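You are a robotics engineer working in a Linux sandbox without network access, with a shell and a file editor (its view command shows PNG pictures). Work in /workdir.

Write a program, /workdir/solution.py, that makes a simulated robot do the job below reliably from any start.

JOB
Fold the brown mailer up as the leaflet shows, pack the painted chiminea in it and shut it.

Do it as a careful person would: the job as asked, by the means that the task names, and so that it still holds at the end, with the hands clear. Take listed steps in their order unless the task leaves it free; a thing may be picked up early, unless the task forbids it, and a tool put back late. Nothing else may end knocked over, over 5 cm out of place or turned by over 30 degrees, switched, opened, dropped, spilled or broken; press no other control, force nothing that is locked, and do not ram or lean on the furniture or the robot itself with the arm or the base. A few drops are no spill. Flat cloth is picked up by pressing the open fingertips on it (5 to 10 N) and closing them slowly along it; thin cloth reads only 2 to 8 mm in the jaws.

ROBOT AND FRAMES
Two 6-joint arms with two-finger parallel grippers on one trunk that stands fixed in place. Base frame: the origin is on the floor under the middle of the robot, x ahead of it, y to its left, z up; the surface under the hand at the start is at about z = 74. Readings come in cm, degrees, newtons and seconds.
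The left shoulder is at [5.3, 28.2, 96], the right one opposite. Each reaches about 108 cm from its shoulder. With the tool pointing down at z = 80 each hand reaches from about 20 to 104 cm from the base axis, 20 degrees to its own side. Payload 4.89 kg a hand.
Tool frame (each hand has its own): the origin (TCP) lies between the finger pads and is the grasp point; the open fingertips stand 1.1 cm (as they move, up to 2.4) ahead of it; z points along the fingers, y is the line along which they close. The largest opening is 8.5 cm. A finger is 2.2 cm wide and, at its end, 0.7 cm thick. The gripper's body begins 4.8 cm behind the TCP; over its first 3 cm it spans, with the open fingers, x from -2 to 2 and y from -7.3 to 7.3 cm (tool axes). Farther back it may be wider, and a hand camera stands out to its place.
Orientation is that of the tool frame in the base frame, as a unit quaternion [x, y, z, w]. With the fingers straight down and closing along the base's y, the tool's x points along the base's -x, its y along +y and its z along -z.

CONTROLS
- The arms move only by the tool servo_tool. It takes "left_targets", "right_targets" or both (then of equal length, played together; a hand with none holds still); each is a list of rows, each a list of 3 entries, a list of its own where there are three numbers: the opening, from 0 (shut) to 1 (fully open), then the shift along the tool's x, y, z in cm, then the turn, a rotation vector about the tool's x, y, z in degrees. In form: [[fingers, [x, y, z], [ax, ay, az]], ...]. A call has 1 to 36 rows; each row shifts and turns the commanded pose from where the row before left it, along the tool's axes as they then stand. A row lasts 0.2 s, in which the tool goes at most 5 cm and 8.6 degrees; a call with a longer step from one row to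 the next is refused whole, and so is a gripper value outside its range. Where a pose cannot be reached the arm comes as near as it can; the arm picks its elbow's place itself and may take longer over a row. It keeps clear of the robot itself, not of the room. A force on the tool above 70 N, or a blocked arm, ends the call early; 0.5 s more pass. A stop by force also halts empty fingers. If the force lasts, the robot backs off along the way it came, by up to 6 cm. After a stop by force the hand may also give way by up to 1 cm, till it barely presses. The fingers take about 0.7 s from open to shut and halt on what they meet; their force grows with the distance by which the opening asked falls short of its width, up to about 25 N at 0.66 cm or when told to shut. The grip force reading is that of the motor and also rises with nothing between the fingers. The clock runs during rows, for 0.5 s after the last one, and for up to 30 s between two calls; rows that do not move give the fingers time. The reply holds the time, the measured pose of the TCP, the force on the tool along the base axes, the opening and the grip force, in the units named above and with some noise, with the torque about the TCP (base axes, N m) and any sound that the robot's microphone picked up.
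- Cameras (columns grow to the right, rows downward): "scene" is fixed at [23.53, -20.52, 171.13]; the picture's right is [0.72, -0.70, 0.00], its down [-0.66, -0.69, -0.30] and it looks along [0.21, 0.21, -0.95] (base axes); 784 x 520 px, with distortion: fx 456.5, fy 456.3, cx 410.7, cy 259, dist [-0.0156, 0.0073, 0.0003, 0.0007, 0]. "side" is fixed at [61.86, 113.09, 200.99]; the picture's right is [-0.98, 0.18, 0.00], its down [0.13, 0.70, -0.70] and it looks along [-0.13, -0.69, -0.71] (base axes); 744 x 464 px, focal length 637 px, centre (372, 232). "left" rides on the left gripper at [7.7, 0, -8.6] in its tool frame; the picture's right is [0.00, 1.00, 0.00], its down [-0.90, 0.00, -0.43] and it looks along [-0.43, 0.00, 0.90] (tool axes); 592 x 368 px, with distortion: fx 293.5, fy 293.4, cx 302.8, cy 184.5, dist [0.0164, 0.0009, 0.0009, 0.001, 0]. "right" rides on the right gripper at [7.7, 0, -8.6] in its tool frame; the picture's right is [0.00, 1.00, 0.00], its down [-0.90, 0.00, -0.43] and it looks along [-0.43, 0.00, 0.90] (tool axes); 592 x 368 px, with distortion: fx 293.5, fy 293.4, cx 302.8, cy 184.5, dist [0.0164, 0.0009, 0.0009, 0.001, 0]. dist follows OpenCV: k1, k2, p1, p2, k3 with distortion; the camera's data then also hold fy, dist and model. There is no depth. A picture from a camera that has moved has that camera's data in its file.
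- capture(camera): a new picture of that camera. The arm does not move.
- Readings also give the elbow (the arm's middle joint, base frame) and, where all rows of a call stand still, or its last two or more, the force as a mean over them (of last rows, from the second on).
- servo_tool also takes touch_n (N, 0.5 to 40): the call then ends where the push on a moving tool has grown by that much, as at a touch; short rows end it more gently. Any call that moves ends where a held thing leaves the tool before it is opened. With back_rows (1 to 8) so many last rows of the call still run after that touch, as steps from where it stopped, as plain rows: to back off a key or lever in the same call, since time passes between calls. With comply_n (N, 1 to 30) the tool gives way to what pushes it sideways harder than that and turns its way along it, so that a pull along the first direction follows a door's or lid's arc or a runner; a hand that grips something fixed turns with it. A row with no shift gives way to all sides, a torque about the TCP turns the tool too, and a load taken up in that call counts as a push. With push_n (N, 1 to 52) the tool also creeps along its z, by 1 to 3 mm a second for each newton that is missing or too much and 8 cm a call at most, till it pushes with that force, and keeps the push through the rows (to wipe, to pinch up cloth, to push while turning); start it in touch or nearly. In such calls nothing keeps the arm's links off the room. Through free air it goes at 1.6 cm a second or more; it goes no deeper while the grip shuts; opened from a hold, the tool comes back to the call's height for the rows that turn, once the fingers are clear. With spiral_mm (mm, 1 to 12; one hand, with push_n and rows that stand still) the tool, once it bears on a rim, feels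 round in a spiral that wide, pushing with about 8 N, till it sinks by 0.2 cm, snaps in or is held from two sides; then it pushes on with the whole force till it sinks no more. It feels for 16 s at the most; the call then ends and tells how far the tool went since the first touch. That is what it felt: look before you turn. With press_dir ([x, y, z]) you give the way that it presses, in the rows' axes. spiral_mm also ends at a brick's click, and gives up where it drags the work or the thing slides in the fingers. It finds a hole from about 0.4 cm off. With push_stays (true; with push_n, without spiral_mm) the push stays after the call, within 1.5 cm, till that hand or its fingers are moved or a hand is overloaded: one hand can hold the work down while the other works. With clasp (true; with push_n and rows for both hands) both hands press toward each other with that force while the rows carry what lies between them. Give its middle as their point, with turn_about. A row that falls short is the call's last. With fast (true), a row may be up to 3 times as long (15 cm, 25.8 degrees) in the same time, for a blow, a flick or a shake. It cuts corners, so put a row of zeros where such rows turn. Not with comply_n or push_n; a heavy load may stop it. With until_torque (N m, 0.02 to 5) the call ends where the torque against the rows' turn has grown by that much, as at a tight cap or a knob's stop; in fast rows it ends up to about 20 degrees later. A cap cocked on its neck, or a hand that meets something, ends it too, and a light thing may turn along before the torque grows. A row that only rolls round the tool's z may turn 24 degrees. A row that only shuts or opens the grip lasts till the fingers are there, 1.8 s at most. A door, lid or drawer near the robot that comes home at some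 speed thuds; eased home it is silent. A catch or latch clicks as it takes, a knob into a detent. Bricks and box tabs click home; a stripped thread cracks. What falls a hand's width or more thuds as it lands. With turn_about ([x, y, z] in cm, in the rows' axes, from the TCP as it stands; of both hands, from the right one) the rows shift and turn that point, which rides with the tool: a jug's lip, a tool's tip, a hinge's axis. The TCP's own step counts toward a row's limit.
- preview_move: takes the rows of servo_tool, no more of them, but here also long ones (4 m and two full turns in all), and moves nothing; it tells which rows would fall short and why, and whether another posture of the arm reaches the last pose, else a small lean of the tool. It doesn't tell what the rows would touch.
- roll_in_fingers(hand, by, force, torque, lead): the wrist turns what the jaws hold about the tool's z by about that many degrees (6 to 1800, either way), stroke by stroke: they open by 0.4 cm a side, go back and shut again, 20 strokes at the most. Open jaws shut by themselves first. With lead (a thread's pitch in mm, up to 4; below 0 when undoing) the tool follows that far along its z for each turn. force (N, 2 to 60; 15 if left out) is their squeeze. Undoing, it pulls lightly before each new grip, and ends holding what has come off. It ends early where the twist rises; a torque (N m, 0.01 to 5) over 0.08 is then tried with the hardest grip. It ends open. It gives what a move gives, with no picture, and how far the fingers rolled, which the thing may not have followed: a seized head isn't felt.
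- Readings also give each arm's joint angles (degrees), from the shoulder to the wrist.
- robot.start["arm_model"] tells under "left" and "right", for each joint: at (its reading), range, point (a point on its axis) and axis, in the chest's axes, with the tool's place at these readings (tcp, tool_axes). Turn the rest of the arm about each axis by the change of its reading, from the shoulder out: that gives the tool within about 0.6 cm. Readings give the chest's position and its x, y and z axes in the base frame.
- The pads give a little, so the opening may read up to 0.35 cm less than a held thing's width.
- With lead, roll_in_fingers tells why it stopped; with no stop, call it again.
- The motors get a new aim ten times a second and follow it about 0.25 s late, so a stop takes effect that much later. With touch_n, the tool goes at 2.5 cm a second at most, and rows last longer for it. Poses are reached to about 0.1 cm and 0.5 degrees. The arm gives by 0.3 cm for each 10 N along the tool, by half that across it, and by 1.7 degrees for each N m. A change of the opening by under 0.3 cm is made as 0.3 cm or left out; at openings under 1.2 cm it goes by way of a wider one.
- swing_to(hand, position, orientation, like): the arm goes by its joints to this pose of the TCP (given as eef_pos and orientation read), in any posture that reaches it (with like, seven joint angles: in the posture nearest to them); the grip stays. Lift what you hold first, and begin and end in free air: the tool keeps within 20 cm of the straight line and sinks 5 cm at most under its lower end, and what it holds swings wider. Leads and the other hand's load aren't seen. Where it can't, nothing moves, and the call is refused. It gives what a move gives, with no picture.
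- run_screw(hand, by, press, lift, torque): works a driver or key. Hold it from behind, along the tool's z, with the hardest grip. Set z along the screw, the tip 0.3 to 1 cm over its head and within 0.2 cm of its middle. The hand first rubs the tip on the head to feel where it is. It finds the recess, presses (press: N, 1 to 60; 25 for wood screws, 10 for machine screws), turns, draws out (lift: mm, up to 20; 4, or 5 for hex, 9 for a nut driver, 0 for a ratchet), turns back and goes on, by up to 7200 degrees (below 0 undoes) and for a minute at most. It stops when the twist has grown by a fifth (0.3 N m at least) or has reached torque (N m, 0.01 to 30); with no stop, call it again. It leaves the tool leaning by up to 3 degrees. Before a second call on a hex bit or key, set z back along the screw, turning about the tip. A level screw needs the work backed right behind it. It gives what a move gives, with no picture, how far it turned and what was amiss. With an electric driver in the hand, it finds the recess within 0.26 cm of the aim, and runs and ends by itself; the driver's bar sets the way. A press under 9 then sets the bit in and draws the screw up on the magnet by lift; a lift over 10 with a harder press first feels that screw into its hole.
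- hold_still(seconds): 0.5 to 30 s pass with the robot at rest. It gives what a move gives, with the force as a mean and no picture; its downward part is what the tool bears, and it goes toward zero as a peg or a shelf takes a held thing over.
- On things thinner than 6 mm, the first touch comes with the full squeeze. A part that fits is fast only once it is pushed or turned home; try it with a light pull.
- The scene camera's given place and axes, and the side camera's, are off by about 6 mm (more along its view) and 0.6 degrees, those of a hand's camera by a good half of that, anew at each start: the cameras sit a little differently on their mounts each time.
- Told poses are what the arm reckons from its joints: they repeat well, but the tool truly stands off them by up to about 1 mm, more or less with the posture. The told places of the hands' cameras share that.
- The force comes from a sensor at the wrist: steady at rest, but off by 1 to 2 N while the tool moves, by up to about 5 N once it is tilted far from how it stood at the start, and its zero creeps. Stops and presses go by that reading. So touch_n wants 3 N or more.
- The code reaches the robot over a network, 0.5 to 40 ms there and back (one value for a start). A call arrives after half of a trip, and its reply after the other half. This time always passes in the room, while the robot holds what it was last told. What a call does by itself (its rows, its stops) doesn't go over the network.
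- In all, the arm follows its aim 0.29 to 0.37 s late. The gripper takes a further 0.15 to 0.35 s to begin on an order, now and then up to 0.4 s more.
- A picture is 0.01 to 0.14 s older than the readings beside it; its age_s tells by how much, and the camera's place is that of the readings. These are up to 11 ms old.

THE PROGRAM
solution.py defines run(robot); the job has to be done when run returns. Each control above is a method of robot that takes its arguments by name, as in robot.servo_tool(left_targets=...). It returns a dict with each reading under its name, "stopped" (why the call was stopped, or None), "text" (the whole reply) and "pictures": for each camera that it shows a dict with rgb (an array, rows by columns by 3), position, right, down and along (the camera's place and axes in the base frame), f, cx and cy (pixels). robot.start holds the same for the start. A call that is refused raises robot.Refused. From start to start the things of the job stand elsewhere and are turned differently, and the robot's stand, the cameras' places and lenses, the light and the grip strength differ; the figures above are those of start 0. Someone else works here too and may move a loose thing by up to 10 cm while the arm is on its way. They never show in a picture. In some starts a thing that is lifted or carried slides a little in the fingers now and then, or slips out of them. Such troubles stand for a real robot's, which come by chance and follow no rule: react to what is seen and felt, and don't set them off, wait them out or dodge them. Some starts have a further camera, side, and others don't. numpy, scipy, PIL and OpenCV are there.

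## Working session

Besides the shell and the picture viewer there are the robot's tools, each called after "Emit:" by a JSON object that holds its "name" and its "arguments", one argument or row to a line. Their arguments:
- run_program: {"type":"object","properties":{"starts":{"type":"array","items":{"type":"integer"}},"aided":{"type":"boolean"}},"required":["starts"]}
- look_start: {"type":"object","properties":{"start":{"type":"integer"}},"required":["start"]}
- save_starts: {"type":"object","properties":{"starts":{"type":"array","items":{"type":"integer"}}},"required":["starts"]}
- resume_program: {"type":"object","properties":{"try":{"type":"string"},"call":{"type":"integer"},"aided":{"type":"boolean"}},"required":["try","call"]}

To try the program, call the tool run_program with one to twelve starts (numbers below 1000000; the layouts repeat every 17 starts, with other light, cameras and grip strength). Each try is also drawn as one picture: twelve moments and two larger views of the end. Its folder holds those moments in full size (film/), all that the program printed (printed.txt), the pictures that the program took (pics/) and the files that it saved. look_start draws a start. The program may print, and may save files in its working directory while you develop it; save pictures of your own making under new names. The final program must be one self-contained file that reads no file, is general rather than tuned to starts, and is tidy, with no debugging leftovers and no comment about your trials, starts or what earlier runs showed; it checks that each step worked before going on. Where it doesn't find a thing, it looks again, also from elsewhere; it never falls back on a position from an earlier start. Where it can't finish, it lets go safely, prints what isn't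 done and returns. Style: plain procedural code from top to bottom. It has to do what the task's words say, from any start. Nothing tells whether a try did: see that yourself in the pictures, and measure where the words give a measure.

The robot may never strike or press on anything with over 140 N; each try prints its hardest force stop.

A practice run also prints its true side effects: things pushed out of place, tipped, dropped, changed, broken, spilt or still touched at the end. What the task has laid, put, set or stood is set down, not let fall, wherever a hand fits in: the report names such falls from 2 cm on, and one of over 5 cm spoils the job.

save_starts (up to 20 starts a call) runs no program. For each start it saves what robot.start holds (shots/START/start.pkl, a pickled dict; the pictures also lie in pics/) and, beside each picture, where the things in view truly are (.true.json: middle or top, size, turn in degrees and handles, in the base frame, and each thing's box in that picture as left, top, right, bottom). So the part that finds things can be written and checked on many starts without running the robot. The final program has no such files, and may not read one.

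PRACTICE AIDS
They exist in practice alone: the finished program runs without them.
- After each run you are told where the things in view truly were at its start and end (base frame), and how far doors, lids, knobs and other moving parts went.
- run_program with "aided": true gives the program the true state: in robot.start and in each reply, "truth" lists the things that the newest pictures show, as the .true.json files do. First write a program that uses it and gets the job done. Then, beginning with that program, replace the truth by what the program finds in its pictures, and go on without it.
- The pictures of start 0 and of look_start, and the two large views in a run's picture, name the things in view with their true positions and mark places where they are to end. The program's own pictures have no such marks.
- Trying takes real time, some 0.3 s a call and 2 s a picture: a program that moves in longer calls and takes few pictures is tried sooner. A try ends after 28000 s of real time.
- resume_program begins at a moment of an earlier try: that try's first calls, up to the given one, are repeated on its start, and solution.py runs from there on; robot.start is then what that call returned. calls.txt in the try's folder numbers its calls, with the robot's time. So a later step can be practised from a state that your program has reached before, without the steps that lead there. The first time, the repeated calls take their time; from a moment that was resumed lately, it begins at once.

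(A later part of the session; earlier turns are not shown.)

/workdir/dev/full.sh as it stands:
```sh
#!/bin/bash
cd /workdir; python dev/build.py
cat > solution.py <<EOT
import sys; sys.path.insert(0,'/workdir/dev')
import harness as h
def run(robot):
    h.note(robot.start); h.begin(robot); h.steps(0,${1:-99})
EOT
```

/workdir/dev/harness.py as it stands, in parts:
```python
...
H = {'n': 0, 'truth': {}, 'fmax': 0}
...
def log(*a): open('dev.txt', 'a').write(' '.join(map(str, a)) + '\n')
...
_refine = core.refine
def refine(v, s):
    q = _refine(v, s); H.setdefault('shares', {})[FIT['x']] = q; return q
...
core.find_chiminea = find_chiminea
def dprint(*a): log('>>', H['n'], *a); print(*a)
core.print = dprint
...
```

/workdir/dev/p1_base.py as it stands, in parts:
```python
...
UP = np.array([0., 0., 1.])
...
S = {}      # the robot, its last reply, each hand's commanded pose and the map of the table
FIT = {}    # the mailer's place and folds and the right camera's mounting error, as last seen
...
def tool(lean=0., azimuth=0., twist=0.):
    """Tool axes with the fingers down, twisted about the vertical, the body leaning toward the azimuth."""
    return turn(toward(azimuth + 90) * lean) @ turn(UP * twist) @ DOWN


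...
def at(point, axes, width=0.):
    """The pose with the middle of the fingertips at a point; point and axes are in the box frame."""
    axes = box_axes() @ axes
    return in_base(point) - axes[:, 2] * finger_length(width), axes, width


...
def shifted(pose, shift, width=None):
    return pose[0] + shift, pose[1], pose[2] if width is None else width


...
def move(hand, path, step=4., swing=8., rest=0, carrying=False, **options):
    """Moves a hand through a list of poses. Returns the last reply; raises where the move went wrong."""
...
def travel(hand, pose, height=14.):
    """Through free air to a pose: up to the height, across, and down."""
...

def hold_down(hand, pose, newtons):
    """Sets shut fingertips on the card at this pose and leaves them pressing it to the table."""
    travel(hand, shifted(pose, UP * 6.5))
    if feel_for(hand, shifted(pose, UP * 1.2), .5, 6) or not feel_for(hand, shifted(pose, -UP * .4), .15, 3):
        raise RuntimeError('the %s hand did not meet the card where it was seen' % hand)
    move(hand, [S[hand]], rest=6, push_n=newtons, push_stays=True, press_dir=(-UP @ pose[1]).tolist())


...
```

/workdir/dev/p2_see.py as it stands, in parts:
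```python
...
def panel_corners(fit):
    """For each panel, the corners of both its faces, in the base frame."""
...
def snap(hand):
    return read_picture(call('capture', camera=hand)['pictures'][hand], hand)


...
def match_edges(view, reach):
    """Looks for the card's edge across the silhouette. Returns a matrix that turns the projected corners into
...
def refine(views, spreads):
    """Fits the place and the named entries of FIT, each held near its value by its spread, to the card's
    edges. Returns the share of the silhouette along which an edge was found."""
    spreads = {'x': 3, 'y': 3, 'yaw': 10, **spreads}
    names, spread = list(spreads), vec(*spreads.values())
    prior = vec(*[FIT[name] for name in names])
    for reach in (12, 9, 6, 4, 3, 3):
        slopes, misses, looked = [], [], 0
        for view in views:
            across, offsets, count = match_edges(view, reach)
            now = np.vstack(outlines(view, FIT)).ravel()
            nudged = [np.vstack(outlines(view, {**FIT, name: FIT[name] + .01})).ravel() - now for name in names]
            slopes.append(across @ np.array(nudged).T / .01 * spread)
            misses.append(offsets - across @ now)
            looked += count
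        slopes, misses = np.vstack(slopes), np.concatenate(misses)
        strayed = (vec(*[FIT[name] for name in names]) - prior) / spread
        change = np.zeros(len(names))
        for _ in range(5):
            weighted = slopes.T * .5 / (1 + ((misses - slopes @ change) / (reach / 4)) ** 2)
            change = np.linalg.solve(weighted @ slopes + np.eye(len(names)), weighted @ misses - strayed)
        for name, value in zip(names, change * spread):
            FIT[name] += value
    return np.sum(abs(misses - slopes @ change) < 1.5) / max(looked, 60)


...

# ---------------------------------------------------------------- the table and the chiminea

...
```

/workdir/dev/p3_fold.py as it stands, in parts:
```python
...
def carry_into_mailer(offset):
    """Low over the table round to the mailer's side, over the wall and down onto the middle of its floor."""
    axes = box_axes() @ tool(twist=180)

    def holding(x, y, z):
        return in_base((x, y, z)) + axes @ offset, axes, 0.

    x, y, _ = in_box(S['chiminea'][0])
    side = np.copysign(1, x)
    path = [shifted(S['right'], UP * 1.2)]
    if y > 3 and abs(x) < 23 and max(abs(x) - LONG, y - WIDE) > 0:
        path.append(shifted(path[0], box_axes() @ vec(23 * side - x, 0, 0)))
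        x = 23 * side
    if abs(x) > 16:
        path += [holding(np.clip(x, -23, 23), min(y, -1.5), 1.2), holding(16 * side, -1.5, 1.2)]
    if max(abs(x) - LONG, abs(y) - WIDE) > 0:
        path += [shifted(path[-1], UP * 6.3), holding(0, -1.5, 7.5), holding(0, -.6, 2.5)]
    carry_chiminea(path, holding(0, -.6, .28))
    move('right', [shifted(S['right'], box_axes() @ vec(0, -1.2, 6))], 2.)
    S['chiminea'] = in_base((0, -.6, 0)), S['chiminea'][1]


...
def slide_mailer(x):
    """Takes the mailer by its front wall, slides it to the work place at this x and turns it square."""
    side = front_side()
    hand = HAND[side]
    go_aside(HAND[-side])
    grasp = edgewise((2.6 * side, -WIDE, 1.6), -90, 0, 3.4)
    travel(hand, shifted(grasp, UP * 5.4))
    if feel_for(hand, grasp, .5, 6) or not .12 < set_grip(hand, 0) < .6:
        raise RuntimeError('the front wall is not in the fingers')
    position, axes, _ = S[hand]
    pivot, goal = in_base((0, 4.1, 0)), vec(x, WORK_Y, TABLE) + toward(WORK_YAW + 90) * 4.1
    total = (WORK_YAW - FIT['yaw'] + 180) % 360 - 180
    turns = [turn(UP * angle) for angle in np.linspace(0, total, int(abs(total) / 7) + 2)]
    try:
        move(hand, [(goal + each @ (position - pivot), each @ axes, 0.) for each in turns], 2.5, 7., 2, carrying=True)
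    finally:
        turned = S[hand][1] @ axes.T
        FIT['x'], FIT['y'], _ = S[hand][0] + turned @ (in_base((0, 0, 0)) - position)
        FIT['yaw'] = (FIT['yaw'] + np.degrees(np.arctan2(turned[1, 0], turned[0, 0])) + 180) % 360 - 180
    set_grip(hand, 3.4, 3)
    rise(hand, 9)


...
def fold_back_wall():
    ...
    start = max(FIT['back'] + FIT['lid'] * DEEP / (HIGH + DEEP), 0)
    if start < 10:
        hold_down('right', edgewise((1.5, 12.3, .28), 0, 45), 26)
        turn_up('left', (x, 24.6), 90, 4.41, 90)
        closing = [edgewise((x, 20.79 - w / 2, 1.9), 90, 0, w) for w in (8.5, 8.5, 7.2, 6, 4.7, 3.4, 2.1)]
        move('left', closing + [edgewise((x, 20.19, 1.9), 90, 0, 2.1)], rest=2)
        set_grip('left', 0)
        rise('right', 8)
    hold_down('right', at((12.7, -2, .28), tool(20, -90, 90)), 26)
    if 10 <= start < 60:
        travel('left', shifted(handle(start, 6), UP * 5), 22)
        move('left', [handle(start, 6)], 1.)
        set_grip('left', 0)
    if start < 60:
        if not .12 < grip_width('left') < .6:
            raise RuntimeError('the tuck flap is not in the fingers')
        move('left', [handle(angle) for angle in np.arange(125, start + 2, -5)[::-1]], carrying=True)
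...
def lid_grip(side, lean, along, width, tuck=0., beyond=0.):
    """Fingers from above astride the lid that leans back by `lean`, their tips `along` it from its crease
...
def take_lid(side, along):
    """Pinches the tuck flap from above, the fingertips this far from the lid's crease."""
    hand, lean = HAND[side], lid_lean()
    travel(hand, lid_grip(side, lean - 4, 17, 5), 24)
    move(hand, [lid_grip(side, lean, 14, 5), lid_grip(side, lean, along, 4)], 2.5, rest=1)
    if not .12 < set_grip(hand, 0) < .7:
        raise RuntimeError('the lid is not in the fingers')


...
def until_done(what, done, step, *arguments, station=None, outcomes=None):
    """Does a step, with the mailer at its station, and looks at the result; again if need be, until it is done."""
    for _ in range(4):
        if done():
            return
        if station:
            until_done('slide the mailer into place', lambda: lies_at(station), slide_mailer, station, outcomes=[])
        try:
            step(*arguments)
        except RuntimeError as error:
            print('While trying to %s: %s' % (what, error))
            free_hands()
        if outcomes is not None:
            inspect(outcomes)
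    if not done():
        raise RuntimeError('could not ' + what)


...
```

```bash
cd /workdir; cp dev/core.py old/core_072.py; python dev/sumr.py 072; grep -h "hover" runs/072*/dev.txt | paste - - - -; for s in 40 41 42 43 44 45; do grep -E "lock the" runs/072_start$s/dev.txt | sed -e 's/sh.*Fmax/F/' | paste - -; done; grep -h "moved.*mailer" runs/072*/dev.txt | awk '{print $2,$5,$6,$9,$10,$12}' | paste - - -
```

```text
072_start40 edge 74.0 mean err [-0.04 -0.07 -0.13] max [0.08 0.13 0.6 ] min share 0.97 Fmax 46 steps 16
072_start41 edge 65.0 mean err [-0.03  0.17 -0.  ] max [0.06 0.29 0.2 ] min share 0.93 Fmax 48 steps 17
072_start42 edge 76.5 mean err [-0.09  0.04 -0.02] max [0.14 0.16 0.5 ] min share 0.96 Fmax 44 steps 16
   #27 ['travel:178', 'photograph:317'] right hand out of reach, approached as far as the arm can: row 15 (row 15: joint 3 at its end (1 is at the shoulder); short by 3.2 cm and 5.0 degrees)
>> 27 Looking from short of the planned place: the right hand was stopped: out of reach
   #72 ['travel:178', 'photograph:317'] right hand out of reach, approached as far as the arm can: row 13 (row 13: joint 3 at its end (1 is at the shoulder); short by 2.8 cm and 5.0 degrees)
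>> 72 Looking from short of the planned place: the right hand was stopped: out of reach
072_start43 edge 60.5 mean err [-0.07 -0.02 -0.09] max [0.1  0.11 0.6 ] min share 0.96 Fmax 46 steps 18
072_start44 edge 58.5 mean err [-0.05  0.11  0.02] max [0.09 0.17 0.3 ] min share 0.91 Fmax 43 steps 18
072_start45 edge 66.5 mean err [-0.19 -0.06  0.04] max [0.23 0.16 0.4 ] min share 0.93 Fmax 45 steps 17
   hover 268 [-0.08 -0.17] 0	   hover 18 [ 0.08 -0.06] 0	   hover 288 [ 0.08 -0.1 ] 0	   hover 18 [-0.1   0.02] 0
   hover 284 [-0.12  0.1 ] 1	   hover 18 [-0.19  0.03] 0	   hover 298 [-0.09 -0.04] 0	   hover 18 [-0.08 -0.03] 1
   hover 303 [-0.03 -0.  ] 0	   hover 17 [-0.19  0.12] 0	   hover 285 [-0.25  0.1 ] 0	
221 t=534 lock the right wall (46.5 10.2 -89.3) F 30	262 t=618 lock the left wall (46.6 10.2 -89.4) F 32
239 t=585 lock the right wall (46.1 10.1 -89.8) F 31	282 t=673 lock the left wall (46.1 10.1 -90.0) F 37
235 t=564 lock the right wall (46.0 10.0 -90.1) F 27	278 t=652 lock the left wall (46.1 10.1 -91.1) F 38
249 t=617 lock the right wall (46.2 10.1 -89.7) F 36	292 t=706 lock the left wall (46.4 10.1 -90.8) F 37
255 t=615 lock the right wall (46.1 10.0 -89.9) F 30	297 t=702 lock the left wall (46.3 10.1 -90.8) F 29
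237 t=568 lock the right wall (46.4 9.9 -90.3) F 31	279 t=654 lock the left wall (46.6 9.9 -91.4) F 35
65 [50.3, 11.5, [46.1, 10.1, -90.0	74 [39.2, 5.3, [37.6, 10.1, -90.0	129 [37.2, 10.2, [46.1, 10.1, -90.0
80 [53.4, 23.4, [46.0, 10.0, -90.0	72 [40.5, 19.5, [32.9, 10.2, -90.0	129 [32.9, 10.2, [41.6, 10.1, -90.0
168 [41.8, 10.1, [46.0, 10.2, -90.0	80 [36.0, 14.7, [31.1, 10.1, -90.0	136 [30.9, 10.1, [39.6, 10.0, -90.0
175 [39.6, 10.0, [46.1, 10.1, -90.0	70 [43.0, 8.1, [39.0, 10.2, -90.0	126 [39.2, 10.3, [46.0, 10.1, -90.0
```

```bash
cd /workdir && python - <<'EOF'
p='dev/p2_see.py'; s=open(p).read()
s=s.replace('''# ---------------------------------------------------------------- the table and the chiminea''','''def confirm_place(hand):
    """A last look, through the hand that has come close, at whether the mailer still lies where it was seen.
    A doubt is settled by the inspection that follows it, so the next approach is not questioned."""
    if S.pop('doubted', False):
        return
    before, corners = dict(FIT), panel_corners(FIT)[0]
    share = refine([snap(hand)], {})
    shift = np.linalg.norm(panel_corners(FIT)[0] - corners, axis=1).max()
    FIT.update(before)
    if share < .4 or shift > 1.2:
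        S['doubted'] = True
        raise RuntimeError('the mailer no longer seems to lie where it was seen')


# ---------------------------------------------------------------- the table and the chiminea''')
open(p,'w').write(s)
p='dev/p1_base.py'; s=open(p).read()
s=s.replace('''def hold_down(hand, pose, newtons):''','''def hold_down(hand, pose, newtons, look=True):''').replace('''    travel(hand, shifted(pose, UP * 6.5))
''','''    travel(hand, shifted(pose, UP * 6.5))
    if look:
        confirm_place(hand)
''')
open(p,'w').write(s)
p='dev/p3_fold.py'; s=open(p).read()
s=s.replace("hold_down('right', at((12.7, -2, .28), tool(20, -90, 90)), 26)","hold_down('right', at((12.7, -2, .28), tool(20, -90, 90)), 26, look=start >= 10)")
s=s.replace('''    travel(hand, shifted(grasp, UP * 5.4))
''','''    travel(hand, shifted(grasp, UP * 5.4))
    confirm_place(hand)
''')
s=s.replace('''    travel(hand, lid_grip(side, lean - 4, 17, 5), 24)
''','''    travel(hand, lid_grip(side, lean - 4, 17, 5), 24)
    confirm_place(hand)
''')
s=s.replace('''        path += [shifted(path[-1], UP * 6.3), holding(0, -1.5, 7.5), holding(0, -.6, 2.5)]
''','''        move('right', path, 3., rest=2, carrying=True)
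        confirm_place('right')
        path = [shifted(path[-1], UP * 6.3), holding(0, -1.5, 7.5), holding(0, -.6, 2.5)]
''')
s=s.replace("for _ in range(4):\n        if done():","for _ in range(5):\n        if done():")
open(p,'w').write(s)
p='dev/harness.py'; s=open(p).read()
s=s.replace("def dprint","""_confirm = core.confirm_place
def confirm_place(hand):
    if H.get('soft', True):
        before, corners = dict(FIT), panel_corners(FIT)[0]; v = snap(hand); share = _refine([v], {})
        shift = np.linalg.norm(panel_corners(FIT)[0] - corners, axis=1).max(); looked = match_edges(v, 3)[2]; FIT.update(before)
        f = sys._getframe(1); pickle.dump((before, hand), open('cf_%d.pkl' % H['n'], 'wb'))
        log('   confirm', H['n'], hand, f.f_back.f_code.co_name, 'share %.2f shift %.2f looked %d' % (share, shift, looked))
    else: _confirm(hand)
core.confirm_place = confirm_place
def dprint""")
open(p,'w').write(s)
EOF
dev/full.sh
```

```text
(no output)
```

Emit:
{"name": "run_program", "arguments": {
  "starts": [46,47,48,49,50,56],
  "aided": true
}}

```text
start 46: the program ran to its end; ended at 1014 s after 425 calls; force stops 0; side effects: none; picture: runs/073_start46/film.png
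truly, at the start (base frame, cm): brown mailer middle [50.0, 1.9, 74.1], turned -38.0 degrees; painted chiminea middle [70.1, -6.1, 75.3], turned 8.0 degrees; brown mailer inside top [50.2, 2.2, 74.3], turned -38.0 degrees; brown mailer right front ear middle [53.3, -10.4, 74.1], turned to -0.0 degrees (shut 90.0, open 0.0); idle roller middle [56.1, -38.5, 76.2], turned -179.0 degrees; drive roller middle [63.1, -39.5, 76.2], turned 179.0 degrees; brown mailer right inner wall middle [63.0, -8.4, 74.1], turned to 0.0 degrees (shut 90.0, open 0.0); cap block middle [45.0, -33.0, 75.5], turned -90.0 degrees; brown mailer right wall top middle [60.8, -6.7, 74.1], turned to -0.0 degrees (shut 90.0, open 0.0); roller rest middle [59.5, -38.5, 74.6], turned -90.0 degrees; brown mailer right outer wall middle [58.5, -4.9, 74.1], turned to -0.0 degrees (shut 90.0, open 0.0); spacer block middle [45.0, -39.0, 75.8], turned -90.0 degrees; brown mailer tuck flap middle [63.9, 19.5, 74.1], turned to -0.0 degrees (shut 90.0, open 0.0); brown mailer lid middle [59.4, 13.8, 74.1], turned to -0.0 degrees (shut 90.0, open 0.0); brown mailer front wall middle [45.2, -4.2, 74.1], turned to 0.0 degrees (shut 90.0, open 0.0); mailer leaflet middle [89.2, 29.9, 87.3], turned -90.0 degrees
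truly, at the end (base frame, cm): brown mailer middle [42.7, 8.6, 74.1], turned -88.0 degrees; painted chiminea middle [44.9, 9.0, 75.6], turned -3.0 degrees; brown mailer inside top [43.1, 8.6, 74.3], turned -88.0 degrees; cap block middle [45.0, -33.0, 75.5], turned -90.0 degrees; spacer block middle [45.0, -39.0, 75.8], turned -90.0 degrees; brown mailer right wall top middle [43.0, 0.6, 79.3], turned to 88.7 degrees (shut 90.0, open 0.0); brown mailer right outer wall middle [43.1, 0.2, 76.7], turned to 89.4 degrees (shut 90.0, open 0.0); brown mailer right front ear middle [40.1, 0.5, 76.6], turned to 89.4 degrees (shut 90.0, open 0.0); brown mailer right inner wall middle [43.0, 1.0, 76.8], turned to 90.5 degrees (shut 90.0, open 0.0); brown mailer right lid wing middle [43.1, 1.5, 77.2], turned to 94.4 degrees (shut 90.0, open 0.0); brown mailer right back ear middle [45.9, 0.7, 76.5], turned to 89.4 degrees (shut 90.0, open 0.0); idle roller middle [56.1, -38.5, 76.2], turned -179.0 degrees; bearing block middle [45.0, -45.0, 75.5], turned -90.0 degrees; brown mailer left wall top middle [42.4, 16.6, 79.3], turned to 89.0 degrees (shut 90.0, open 0.0); roller rest middle [59.5, -38.5, 74.6], turned -90.0 degrees; brown mailer left outer wall middle [42.4, 16.9, 76.7], turned to 89.4 degrees (shut 90.0, open 0.0)
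truly, parts that move: brown mailer right front ear turns from 90 (shut) to 0 (open) degrees: -0 at the start, -76 to 169.1 on the way, 89.4 at the end; brown mailer right inner wall turns from 90 (shut) to 0 (open) degrees: 0 at the start, 0 to 140.7 on the way, 90.5 at the end; brown mailer right wall top turns from 90 (shut) to 0 (open) degrees: -0 at the start, -0.2 to 93.9 on the way, 88.7 at the end; brown mailer right outer wall turns from 90 (shut) to 0 (open) degrees: -0 at the start, -0.2 to 90.6 on the way, 89.4 at the end; brown mailer tuck flap turns from 90 (shut) to 0 (open) degrees: -0 at the start, -37.3 to 104 on the way, 87.9 at the end; brown mailer lid turns from 90 (shut) to 0 (open) degrees: -0 at the start, -44.5 to 91.5 on the way, 91.5 at the end; brown mailer front wall turns from 90 (shut) to 0 (open) degrees: 0 at the start, 0 to 160.1 on the way, 89.6 at the end; brown mailer right back ear turns from 90 (shut) to 0 (open) degrees: 0 at the start, -78.5 to 166.4 on the way, 89.4 at the end
While trying to shut the lid: the lid does not go down freely

start 47: the program ran to its end; ended at 980 s after 418 calls; force stops 0; side effects: none; picture: runs/073_start47/film.png
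truly, at the start (base frame, cm): brown mailer middle [36.2, 4.4, 74.1], turned 4.0 degrees; painted chiminea middle [52.4, -17.1, 75.3], turned 9.0 degrees; brown mailer inside top [36.1, 4.8, 74.3], turned 4.0 degrees; mailer leaflet middle [72.5, 14.4, 87.3], turned -93.0 degrees; brown mailer right lid wing middle [44.2, 20.3, 74.1], turned to 0.0 degrees (shut 90.0, open 0.0); brown mailer right back ear middle [45.9, 12.7, 74.1], turned to 0.0 degrees (shut 90.0, open 0.0); brown mailer right inner wall middle [52.7, 5.5, 74.1], turned to -0.0 degrees (shut 90.0, open 0.0); brown mailer right wall top middle [49.9, 5.3, 74.1], turned to -0.0 degrees (shut 90.0, open 0.0); brown mailer tuck flap middle [34.7, 26.8, 74.1], turned to -0.0 degrees (shut 90.0, open 0.0); brown mailer right outer wall middle [47.0, 5.2, 74.1], turned to -0.0 degrees (shut 90.0, open 0.0); brown mailer lid middle [35.2, 19.7, 74.1], turned to -0.0 degrees (shut 90.0, open 0.0); brown mailer back wall middle [35.6, 12.1, 74.1], turned to -0.0 degrees (shut 90.0, open 0.0); drive roller middle [48.1, -44.5, 76.2], turned 179.0 degrees; brown mailer right front ear middle [46.8, -2.4, 74.1], turned to -0.0 degrees (shut 90.0, open 0.0); brown mailer left lid wing middle [26.1, 19.2, 74.1], turned to 0.0 degrees (shut 90.0, open 0.0); roller rest middle [44.5, -43.5, 74.6], turned -90.0 degrees
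truly, at the end (base frame, cm): brown mailer middle [48.0, 9.0, 74.1], turned -88.0 degrees; painted chiminea middle [47.0, 9.1, 75.6], turned 3.0 degrees; brown mailer inside top [48.4, 9.0, 74.3], turned -88.0 degrees; brown mailer right wall top middle [48.2, 1.0, 79.3], turned to 88.5 degrees (shut 90.0, open 0.0); cap block middle [30.0, -38.0, 75.5], turned -90.0 degrees; brown mailer right outer wall middle [48.2, 0.7, 76.7], turned to 89.4 degrees (shut 90.0, open 0.0); brown mailer right inner wall middle [48.2, 1.4, 76.8], turned to 90.7 degrees (shut 90.0, open 0.0); brown mailer right lid wing middle [48.2, 1.9, 77.2], turned to 92.5 degrees (shut 90.0, open 0.0); idle roller middle [41.1, -43.5, 76.2], turned -179.0 degrees; drive roller middle [48.1, -44.5, 76.2], turned 179.0 degrees; roller rest middle [44.5, -43.5, 74.6], turned -90.0 degrees; brown mailer left wall top middle [47.7, 17.0, 79.2], turned to 91.4 degrees (shut 90.0, open 0.0); spacer block middle [30.0, -44.0, 75.8], turned -90.0 degrees; brown mailer left outer wall middle [47.7, 17.4, 76.7], turned to 89.4 degrees (shut 90.0, open 0.0); brown mailer left front ear middle [44.8, 17.0, 76.6], turned to 89.5 degrees (shut 90.0, open 0.0); brown mailer left inner wall middle [47.7, 16.7, 76.8], turned to 87.8 degrees (shut 90.0, open 0.0)
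truly, parts that move: brown mailer right lid wing turns from 90 (shut) to 0 (open) degrees: 0 at the start, -10.1 to 164 on the way, 92.5 at the end; brown mailer right back ear turns from 90 (shut) to 0 (open) degrees: 0 at the start, -78.8 to 167.4 on the way, 89.4 at the end; brown mailer right inner wall turns from 90 (shut) to 0 (open) degrees: -0 at the start, -0 to 136.8 on the way, 90.7 at the end; brown mailer right wall top turns from 90 (shut) to 0 (open) degrees: -0 at the start, -0 to 91.6 on the way, 88.5 at the end; brown mailer tuck flap turns from 90 (shut) to 0 (open) degrees: -0 at the start, -37 to 110.5 on the way, 88.4 at the end; brown mailer right outer wall turns from 90 (shut) to 0 (open) degrees: -0 at the start, -0.2 to 90.5 on the way, 89.4 at the end; brown mailer lid turns from 90 (shut) to 0 (open) degrees: -0 at the start, -46.1 to 91.1 on the way, 91.1 at the end; brown mailer back wall turns from 90 (shut) to 0 (open) degrees: -0 at the start, -0.1 to 162.9 on the way, 90.8 at the end

start 48: the program ran to its end; ended at 896 s after 380 calls; force stops 0; side effects: none; picture: runs/073_start48/film.png
truly, at the start (base frame, cm): brown mailer middle [54.4, 8.4, 74.1], turned 30.0 degrees; painted chiminea middle [63.7, -22.2, 75.3], turned 67.0 degrees; brown mailer inside top [54.2, 8.7, 74.3], turned 30.0 degrees; brown mailer back wall middle [50.5, 15.1, 74.1], turned to -0.0 degrees (shut 90.0, open 0.0); brown mailer right back ear middle [59.5, 20.0, 74.1], turned to 0.0 degrees (shut 90.0, open 0.0); brown mailer lid middle [46.8, 21.6, 74.1], turned to -0.0 degrees (shut 90.0, open 0.0); brown mailer right lid wing middle [54.5, 26.2, 74.1], turned to 0.0 degrees (shut 90.0, open 0.0); brown mailer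 right outer wall middle [63.8, 13.8, 74.1], turned to -0.0 degrees (shut 90.0, open 0.0); brown mailer left front ear middle [49.3, -3.3, 74.1], turned to -0.0 degrees (shut 90.0, open 0.0); brown mailer right wall top middle [66.3, 15.3, 74.1], turned to -0.0 degrees (shut 90.0, open 0.0); brown mailer left back ear middle [41.8, 9.8, 74.1], turned to 0.0 degrees (shut 90.0, open 0.0); brown mailer tuck flap middle [43.2, 27.8, 74.1], turned to -0.0 degrees (shut 90.0, open 0.0); brown mailer left lid wing middle [38.9, 17.1, 74.1], turned to 0.0 degrees (shut 90.0, open 0.0); cap block middle [45.0, -38.0, 75.5], turned -90.0 degrees; brown mailer right inner wall middle [68.8, 16.7, 74.1], turned to 0.0 degrees (shut 90.0, open 0.0); brown mailer front wall middle [58.2, 1.8, 74.1], turned to 0.0 degrees (shut 90.0, open 0.0)
truly, at the end (base frame, cm): brown mailer middle [46.3, 9.7, 74.1], turned -92.0 degrees; painted chiminea middle [45.1, 9.3, 75.6], turned 180.0 degrees; brown mailer inside top [46.7, 9.7, 74.3], turned -92.0 degrees; cap block middle [45.0, -38.0, 75.5], turned -90.0 degrees; brown mailer right wall top middle [46.1, 1.7, 79.3], turned to 90.5 degrees (shut 90.0, open 0.0); brown mailer right outer wall middle [46.1, 1.4, 76.7], turned to 89.4 degrees (shut 90.0, open 0.0); brown mailer right front ear middle [43.1, 1.8, 76.6], turned to 89.4 degrees (shut 90.0, open 0.0); brown mailer right inner wall middle [46.1, 2.1, 76.8], turned to 88.7 degrees (shut 90.0, open 0.0); brown mailer right lid wing middle [46.2, 2.6, 77.2], turned to 93.4 degrees (shut 90.0, open 0.0); brown mailer right back ear middle [49.0, 1.6, 76.5], turned to 89.4 degrees (shut 90.0, open 0.0); spacer block middle [45.0, -44.0, 75.8], turned -90.0 degrees; brown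 mailer left wall top middle [46.5, 17.7, 79.3], turned to 88.9 degrees (shut 90.0, open 0.0); idle roller middle [56.1, -43.5, 76.2], turned -179.0 degrees; brown mailer left outer wall middle [46.5, 18.1, 76.7], turned to 89.4 degrees (shut 90.0, open 0.0); brown mailer left front ear middle [43.6, 17.8, 76.6], turned to 89.4 degrees (shut 90.0, open 0.0); brown mailer left inner wall middle [46.5, 17.4, 76.8], turned to 90.2 degrees (shut 90.0, open 0.0)
truly, parts that move: brown mailer back wall turns from 90 (shut) to 0 (open) degrees: -0 at the start, -0.1 to 162.4 on the way, 91 at the end; brown mailer right back ear turns from 90 (shut) to 0 (open) degrees: 0 at the start, -78.2 to 168.3 on the way, 89.4 at the end; brown mailer lid turns from 90 (shut) to 0 (open) degrees: -0 at the start, -45.4 to 91.5 on the way, 91.5 at the end; brown mailer right lid wing turns from 90 (shut) to 0 (open) degrees: 0 at the start, -9.7 to 165.7 on the way, 93.4 at the end; brown mailer right outer wall turns from 90 (shut) to 0 (open) degrees: -0 at the start, -0.2 to 90.6 on the way, 89.4 at the end; brown mailer left front ear turns from 90 (shut) to 0 (open) degrees: -0 at the start, -78.9 to 169.6 on the way, 89.4 at the end; brown mailer right wall top turns from 90 (shut) to 0 (open) degrees: -0 at the start, -0 to 92.7 on the way, 90.5 at the end; brown mailer left back ear turns from 90 (shut) to 0 (open) degrees: 0 at the start, -78.2 to 167.4 on the way, 89.4 at the end

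start 49: the program ran to its end; ended at 1262 s after 526 calls; force stops 0; side effects: none; picture: runs/073_start49/film.png
truly, at the start (base frame, cm): brown mailer middle [41.5, 6.8, 74.1], turned -158.0 degrees; painted chiminea middle [54.7, -22.8, 75.3], turned -36.0 degrees; brown mailer inside top [41.7, 6.4, 74.3], turned -158.0 degrees; brown mailer left inner wall middle [56.9, 12.9, 74.1], turned to -0.0 degrees (shut 90.0, open 0.0); brown mailer left front ear middle [48.2, 17.6, 74.1], turned to -0.0 degrees (shut 90.0, open 0.0); brown mailer left wall top middle [54.3, 11.9, 74.1], turned to -0.0 degrees (shut 90.0, open 0.0); brown mailer left outer wall middle [51.6, 10.8, 74.1], turned to -0.0 degrees (shut 90.0, open 0.0); drive roller middle [53.1, -54.5, 76.2], turned 179.0 degrees; mailer leaflet middle [77.1, 0.3, 87.3], turned -91.0 degrees; brown mailer left back ear middle [53.8, 3.6, 74.1], turned to 0.0 degrees (shut 90.0, open 0.0); roller rest middle [49.5, -53.5, 74.6], turned -90.0 degrees; brown mailer front wall middle [38.7, 13.9, 74.1], turned to 0.0 degrees (shut 90.0, open 0.0); brown mailer tuck flap middle [49.9, -14.0, 74.1], turned to -0.0 degrees (shut 90.0, open 0.0); brown mailer left lid wing middle [55.6, -4.1, 74.1], turned to 0.0 degrees (shut 90.0, open 0.0)
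truly, at the end (base frame, cm): brown mailer middle [52.5, 5.2, 74.1], turned -83.0 degrees; painted chiminea middle [49.9, 4.9, 75.6], turned 16.0 degrees; brown mailer inside top [52.9, 5.3, 74.3], turned -83.0 degrees; brown mailer right lid wing middle [53.3, -1.8, 80.8], turned to 94.5 degrees (shut 90.0, open 0.0); brown mailer right wall top middle [53.5, -2.7, 79.3], turned to 89.3 degrees (shut 90.0, open 0.0); brown mailer right front ear middle [50.7, -3.1, 76.5], turned to 89.4 degrees (shut 90.0, open 0.0); brown mailer right outer wall middle [53.6, -3.1, 76.7], turned to 89.4 degrees (shut 90.0, open 0.0); brown mailer right inner wall middle [53.5, -2.4, 76.8], turned to 89.9 degrees (shut 90.0, open 0.0); brown mailer tuck flap middle [47.4, 4.5, 84.6], turned to 48.2 degrees (shut 90.0, open 0.0); brown mailer right back ear middle [56.4, -2.4, 76.5], turned to 89.4 degrees (shut 90.0, open 0.0); brown mailer lid middle [53.5, 5.3, 82.2], turned to 52.9 degrees (shut 90.0, open 0.0); brown mailer front wall middle [47.4, 4.6, 76.7], turned to 90.8 degrees (shut 90.0, open 0.0); brown mailer back wall middle [57.6, 5.9, 76.7], turned to 91.1 degrees (shut 90.0, open 0.0); brown mailer left lid wing middle [51.5, 12.3, 80.8], turned to 92.3 degrees (shut 90.0, open 0.0); brown mailer left wall top middle [51.5, 13.2, 79.3], turned to 86.1 degrees (shut 90.0, open 0.0); brown mailer left front ear middle [48.6, 12.8, 76.5], turned to 89.4 degrees (shut 90.0, open 0.0)
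truly, parts that move: brown mailer left inner wall turns from 90 (shut) to 0 (open) degrees: -0 at the start, -0 to 139.8 on the way, 93 at the end; brown mailer left front ear turns from 90 (shut) to 0 (open) degrees: -0 at the start, -76.6 to 164.5 on the way, 89.4 at the end; brown mailer left wall top turns from 90 (shut) to 0 (open) degrees: -0 at the start, -0.2 to 93.2 on the way, 86.1 at the end; brown mailer left outer wall turns from 90 (shut) to 0 (open) degrees: -0 at the start, -0 to 90.7 on the way, 89.5 at the end; brown mailer left back ear turns from 90 (shut) to 0 (open) degrees: 0 at the start, -78.6 to 168.4 on the way, 89.4 at the end; brown mailer front wall turns from 90 (shut) to 0 (open) degrees: 0 at the start, 0 to 160.3 on the way, 90.8 at the end; brown mailer tuck flap turns from 90 (shut) to 0 (open) degrees: -0 at the start, -36.4 to 107.9 on the way, 48.2 at the end; brown mailer left lid wing turns from 90 (shut) to 0 (open) degrees: 0 at the start, 0 to 164 on the way, 92.3 at the end
While trying to shut the lid: the lid does not go down freely
FAILED could not shut the lid

start 50: the program ran to its end; ended at 888 s after 370 calls; force stops 2, the hardest at 70 N; side effects: none; picture: runs/073_start50/film.png
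truly, at the start (base frame, cm): brown mailer middle [30.9, 16.0, 74.1], turned -79.0 degrees; painted chiminea middle [38.6, -10.2, 75.3], turned -70.0 degrees; brown mailer inside top [31.3, 16.1, 74.3], turned -79.0 degrees; mailer leaflet middle [70.3, 26.6, 87.3], turned -94.0 degrees; brown mailer left lid wing middle [44.3, 27.7, 74.1], turned to 0.0 degrees (shut 90.0, open 0.0); brown mailer tuck flap middle [52.9, 20.2, 74.1], turned to -0.0 degrees (shut 90.0, open 0.0); brown mailer right lid wing middle [47.6, 10.0, 74.1], turned to 0.0 degrees (shut 90.0, open 0.0); brown mailer left back ear middle [36.4, 27.5, 74.1], turned to 0.0 degrees (shut 90.0, open 0.0); brown mailer lid middle [45.9, 18.9, 74.1], turned to -0.0 degrees (shut 90.0, open 0.0); brown mailer right back ear middle [40.2, 7.4, 74.1], turned to 0.0 degrees (shut 90.0, open 0.0); brown mailer right inner wall middle [33.9, -0.3, 74.1], turned to 0.0 degrees (shut 90.0, open 0.0); brown mailer right wall top middle [33.4, 2.5, 74.1], turned to -0.0 degrees (shut 90.0, open 0.0); brown mailer left inner wall middle [27.8, 32.3, 74.1], turned to -0.0 degrees (shut 90.0, open 0.0); brown mailer back wall middle [38.5, 17.5, 74.1], turned to -0.0 degrees (shut 90.0, open 0.0); brown mailer left wall top middle [28.3, 29.6, 74.1], turned to -0.0 degrees (shut 90.0, open 0.0); drive roller middle [48.1, -44.5, 76.2], turned 179.0 degrees
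truly, at the end (base frame, cm): brown mailer middle [46.2, 10.1, 74.1], turned -90.0 degrees; painted chiminea middle [36.3, -17.0, 75.3], turned -72.0 degrees; brown mailer inside top [46.6, 10.1, 74.3], turned -90.0 degrees; brown mailer right lid wing middle [55.3, 1.1, 83.4], turned to -0.9 degrees (shut 90.0, open 0.0); brown mailer tuck flap middle [59.0, 10.2, 89.4], turned to 4.6 degrees (shut 90.0, open 0.0); brown mailer right inner wall middle [46.2, 0.4, 79.1], turned to 60.6 degrees (shut 90.0, open 0.0); brown mailer lid middle [55.2, 10.1, 83.3], turned to -21.9 degrees (shut 90.0, open 0.0); brown mailer right wall top middle [46.2, -2.0, 77.9], turned to 55.9 degrees (shut 90.0, open 0.0); brown mailer right front ear middle [43.4, 2.0, 76.5], turned to 86.8 degrees (shut 90.0, open 0.0); brown mailer right back ear middle [49.7, 2.4, 77.0], turned to 96.0 degrees (shut 90.0, open 0.0); brown mailer right outer wall middle [46.2, -0.1, 75.9], turned to 41.8 degrees (shut 90.0, open 0.0); brown mailer front wall middle [41.1, 10.1, 76.7], turned to 91.4 degrees (shut 90.0, open 0.0); brown mailer left inner wall middle [46.1, 26.7, 74.2], turned to -0.1 degrees (shut 90.0, open 0.0); brown mailer back wall middle [51.9, 10.1, 76.7], turned to 78.2 degrees (shut 90.0, open 0.0); brown mailer left lid wing middle [55.2, 19.2, 83.4], turned to 0.1 degrees (shut 90.0, open 0.0); brown mailer left wall top middle [46.1, 23.9, 74.2], turned to -0.1 degrees (shut 90.0, open 0.0)
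truly, parts that move: brown mailer left lid wing turns from 90 (shut) to 0 (open) degrees: 0 at the start, 0 to 0.2 on the way, 0.1 at the end; brown mailer tuck flap turns from 90 (shut) to 0 (open) degrees: -0 at the start, -37.4 to 89.7 on the way, 4.6 at the end; brown mailer right lid wing turns from 90 (shut) to 0 (open) degrees: 0 at the start, -9.5 to 0.5 on the way, -0.9 at the end; brown mailer left back ear turns from 90 (shut) to 0 (open) degrees: 0 at the start, -78.8 to 168.5 on the way, 94.9 at the end; brown mailer lid turns from 90 (shut) to 0 (open) degrees: -0 at the start, -45.9 to 9.2 on the way, -21.9 at the end; brown mailer right back ear turns from 90 (shut) to 0 (open) degrees: 0 at the start, -78.8 to 169.2 on the way, 96 at the end; brown mailer right inner wall turns from 90 (shut) to 0 (open) degrees: 0 at the start, 0 to 108 on the way, 60.6 at the end; brown mailer right wall top turns from 90 (shut) to 0 (open) degrees: -0 at the start, -0 to 97.6 on the way, 55.9 at the end
While trying to lock the right wall: the right hand was stopped: stopped in row 4 (left hand): the force on the tool passed its limit at 70 N (the readings are from after the stop); the commanded pose is now the measured one
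While trying to lock the right wall: the right hand was stopped: stopped in row 3 (right hand): the force on the tool passed its limit at 70 N (the readings are from after the stop); the commanded pose is now the measured one
FAILED could not lock the right wall

start 56: the program ran to its end; ended at 954 s after 396 calls; force stops 0; side effects: none; picture: runs/073_start56/film.png
truly, at the start (base frame, cm): brown mailer middle [47.0, 20.1, 74.1], turned -7.0 degrees; painted chiminea middle [47.9, -3.9, 75.3], turned 119.0 degrees; brown mailer inside top [47.0, 20.5, 74.3], turned -7.0 degrees; brown mailer right front ear middle [56.1, 11.3, 74.1], turned to -0.0 degrees (shut 90.0, open 0.0); brown mailer front wall middle [46.0, 12.5, 74.1], turned to 0.0 degrees (shut 90.0, open 0.0); brown mailer tuck flap middle [49.9, 42.3, 74.1], turned to -0.0 degrees (shut 90.0, open 0.0); brown mailer left lid wing middle [40.0, 36.5, 74.1], turned to 0.0 degrees (shut 90.0, open 0.0); brown mailer right outer wall middle [57.8, 18.7, 74.1], turned to -0.0 degrees (shut 90.0, open 0.0); brown mailer right wall top middle [60.7, 18.3, 74.1], turned to -0.0 degrees (shut 90.0, open 0.0); brown mailer lid middle [48.9, 35.2, 74.1], turned to -0.0 degrees (shut 90.0, open 0.0); brown mailer right inner wall middle [63.4, 18.0, 74.1], turned to -0.0 degrees (shut 90.0, open 0.0); brown mailer left back ear middle [37.8, 28.9, 74.1], turned to 0.0 degrees (shut 90.0, open 0.0); brown mailer back wall middle [48.0, 27.8, 74.1], turned to -0.0 degrees (shut 90.0, open 0.0); brown mailer right lid wing middle [57.9, 34.2, 74.1], turned to 0.0 degrees (shut 90.0, open 0.0); brown mailer left front ear middle [35.9, 13.9, 74.1], turned to -0.0 degrees (shut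 90.0, open 0.0); brown mailer right back ear middle [58.1, 26.3, 74.1], turned to 0.0 degrees (shut 90.0, open 0.0)
truly, at the end (base frame, cm): brown mailer middle [45.8, 9.4, 74.1], turned -90.0 degrees; painted chiminea middle [44.7, 9.4, 75.6], turned 179.0 degrees; brown mailer inside top [46.2, 9.4, 74.3], turned -90.0 degrees; cap block middle [40.0, -28.0, 75.5], turned -90.0 degrees; spacer block middle [40.0, -34.0, 75.8], turned -90.0 degrees; idle roller middle [51.1, -33.5, 76.2], turned -179.0 degrees; brown mailer right wall top middle [45.8, 1.4, 79.3], turned to 89.6 degrees (shut 90.0, open 0.0); roller rest middle [54.5, -33.5, 74.6], turned -90.0 degrees; bearing block middle [40.0, -40.0, 75.5], turned -90.0 degrees; drive roller middle [58.1, -34.5, 76.2], turned 179.0 degrees; brown mailer right outer wall middle [45.8, 1.1, 76.7], turned to 89.4 degrees (shut 90.0, open 0.0); brown mailer right front ear middle [42.9, 1.4, 76.6], turned to 89.4 degrees (shut 90.0, open 0.0); brown mailer right inner wall middle [45.8, 1.8, 76.8], turned to 89.6 degrees (shut 90.0, open 0.0); brown mailer right lid wing middle [45.9, 2.4, 77.2], turned to 95.3 degrees (shut 90.0, open 0.0); brown mailer right back ear middle [48.7, 1.4, 76.5], turned to 89.4 degrees (shut 90.0, open 0.0); brown mailer left wall top middle [45.8, 17.5, 79.2], turned to 90.6 degrees (shut 90.0, open 0.0)
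truly, parts that move: brown mailer right front ear turns from 90 (shut) to 0 (open) degrees: -0 at the start, -74.9 to 167.8 on the way, 89.4 at the end; brown mailer front wall turns from 90 (shut) to 0 (open) degrees: 0 at the start, 0 to 159.7 on the way, 89.5 at the end; brown mailer tuck flap turns from 90 (shut) to 0 (open) degrees: -0 at the start, -36.4 to 116.9 on the way, 88 at the end; brown mailer left lid wing turns from 90 (shut) to 0 (open) degrees: 0 at the start, 0 to 166.8 on the way, 94.1 at the end; brown mailer right outer wall turns from 90 (shut) to 0 (open) degrees: -0 at the start, -0.2 to 90.6 on the way, 89.4 at the end; brown mailer right wall top turns from 90 (shut) to 0 (open) degrees: -0 at the start, -0 to 92.2 on the way, 89.6 at the end; brown mailer lid turns from 90 (shut) to 0 (open) degrees: -0 at the start, -45.6 to 91.5 on the way, 91.5 at the end; brown mailer right inner wall turns from 90 (shut) to 0 (open) degrees: -0 at the start, -0 to 138.9 on the way, 89.6 at the end
```

```bash
cd /workdir && python dev/sumr.py 073 | head -120 && wc -l dev/*.py
```

```text
073_start46 edge 78.5 mean err [ 0.08  0.07 -0.09] max [0.11 0.2  0.5 ] min share 0.92 Fmax 45 steps 17
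>> 379 While trying to shut the lid: the lid does not go down freely
  422 shut the lid sh0.99 err[0.09, 0.15, -0.4] F14 REPEAT
073_start47 edge 61.5 mean err [ 0.08 -0.03  0.09] max [0.15 0.12 0.7 ] min share 0.94 Fmax 46 steps 18
073_start48 edge 77.5 mean err [-0.12  0.07 -0.04] max [0.19 0.15 0.4 ] min share 0.96 Fmax 45 steps 16
073_start49 edge 66.5 mean err [ 0.22 -0.15 -0.17] max [0.29 0.25 0.7 ] min share 0.89 Fmax 45 steps 21
>> 379 While trying to shut the lid: the lid does not go down freely
  424 shut the lid sh0.99 err[0.29, -0.24, 0.2] F11 REPEAT
  458 shut the lid sh0.99 err[0.19, -0.18, -0.7] F11 REPEAT
  492 shut the lid sh1.00 err[0.22, -0.2, 0.1] F11 REPEAT
  526 shut the lid sh1.00 err[0.19, -0.16, -0.6] F10 REPEAT
>> 526 FAILED could not shut the lid
073_start50 edge 58.5 mean err [-0.12 -0.15 -0.04] max [0.15 0.21 0.3 ] min share 0.9 Fmax 70 steps 17
  261 lock the right wall sh0.92 err[-0.12, -0.16, -0.0] F59 Ri=80/64
   #272 ['fold_side_wall:921', 'until_done:1073'] stopped in row 4 (left hand): the force on the tool passed its limit at 70 N (the readings are from after the stop); the commanded pose is now the mea
>> 272 While trying to lock the right wall: the right hand was stopped: stopped in row 4 (left hand): the force on the tool passed its limit at 70 N (the readings are from after the stop); the command
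  281 lock the right wall sh0.94 err[-0.15, -0.17, -0.0] F20 REPEAT
   #298 ['fold_side_wall:935', 'until_done:1073'] stopped in row 3 (right hand): the force on the tool passed its limit at 70 N (the readings are from after the stop); the commanded pose is now the me
>> 298 While trying to lock the right wall: the right hand was stopped: stopped in row 3 (right hand): the force on the tool passed its limit at 70 N (the readings are from after the stop); the comman
  307 lock the right wall sh0.92 err[-0.12, -0.17, -0.0] F70 REPEAT
  344 lock the right wall sh0.92 err[-0.12, -0.16, -0.3] F70 REPEAT
  370 lock the right wall sh0.93 err[-0.11, -0.21, -0.1] F69 REPEAT
>> 370 FAILED could not lock the right wall
073_start56 edge 73.0 mean err [ 0.06 -0.   -0.04] max [0.12 0.11 0.3 ] min share 0.9 Fmax 43 steps 16
    43 dev/boxm.py
     2 dev/build.py
  1152 dev/core.py
   104 dev/harness.py
    20 dev/layouts.py
     7 dev/lg.py
    13 dev/lg2.py
   244 dev/lib.py
    21 dev/mont.py
    11 dev/off.py
   233 dev/p1_base.py
   351 dev/p2_see.py
   568 dev/p3_fold.py
    27 dev/reinspect.py
   469 dev/stages.py
    16 dev/sumr.py
    19 dev/vis.py
  3300 total
```

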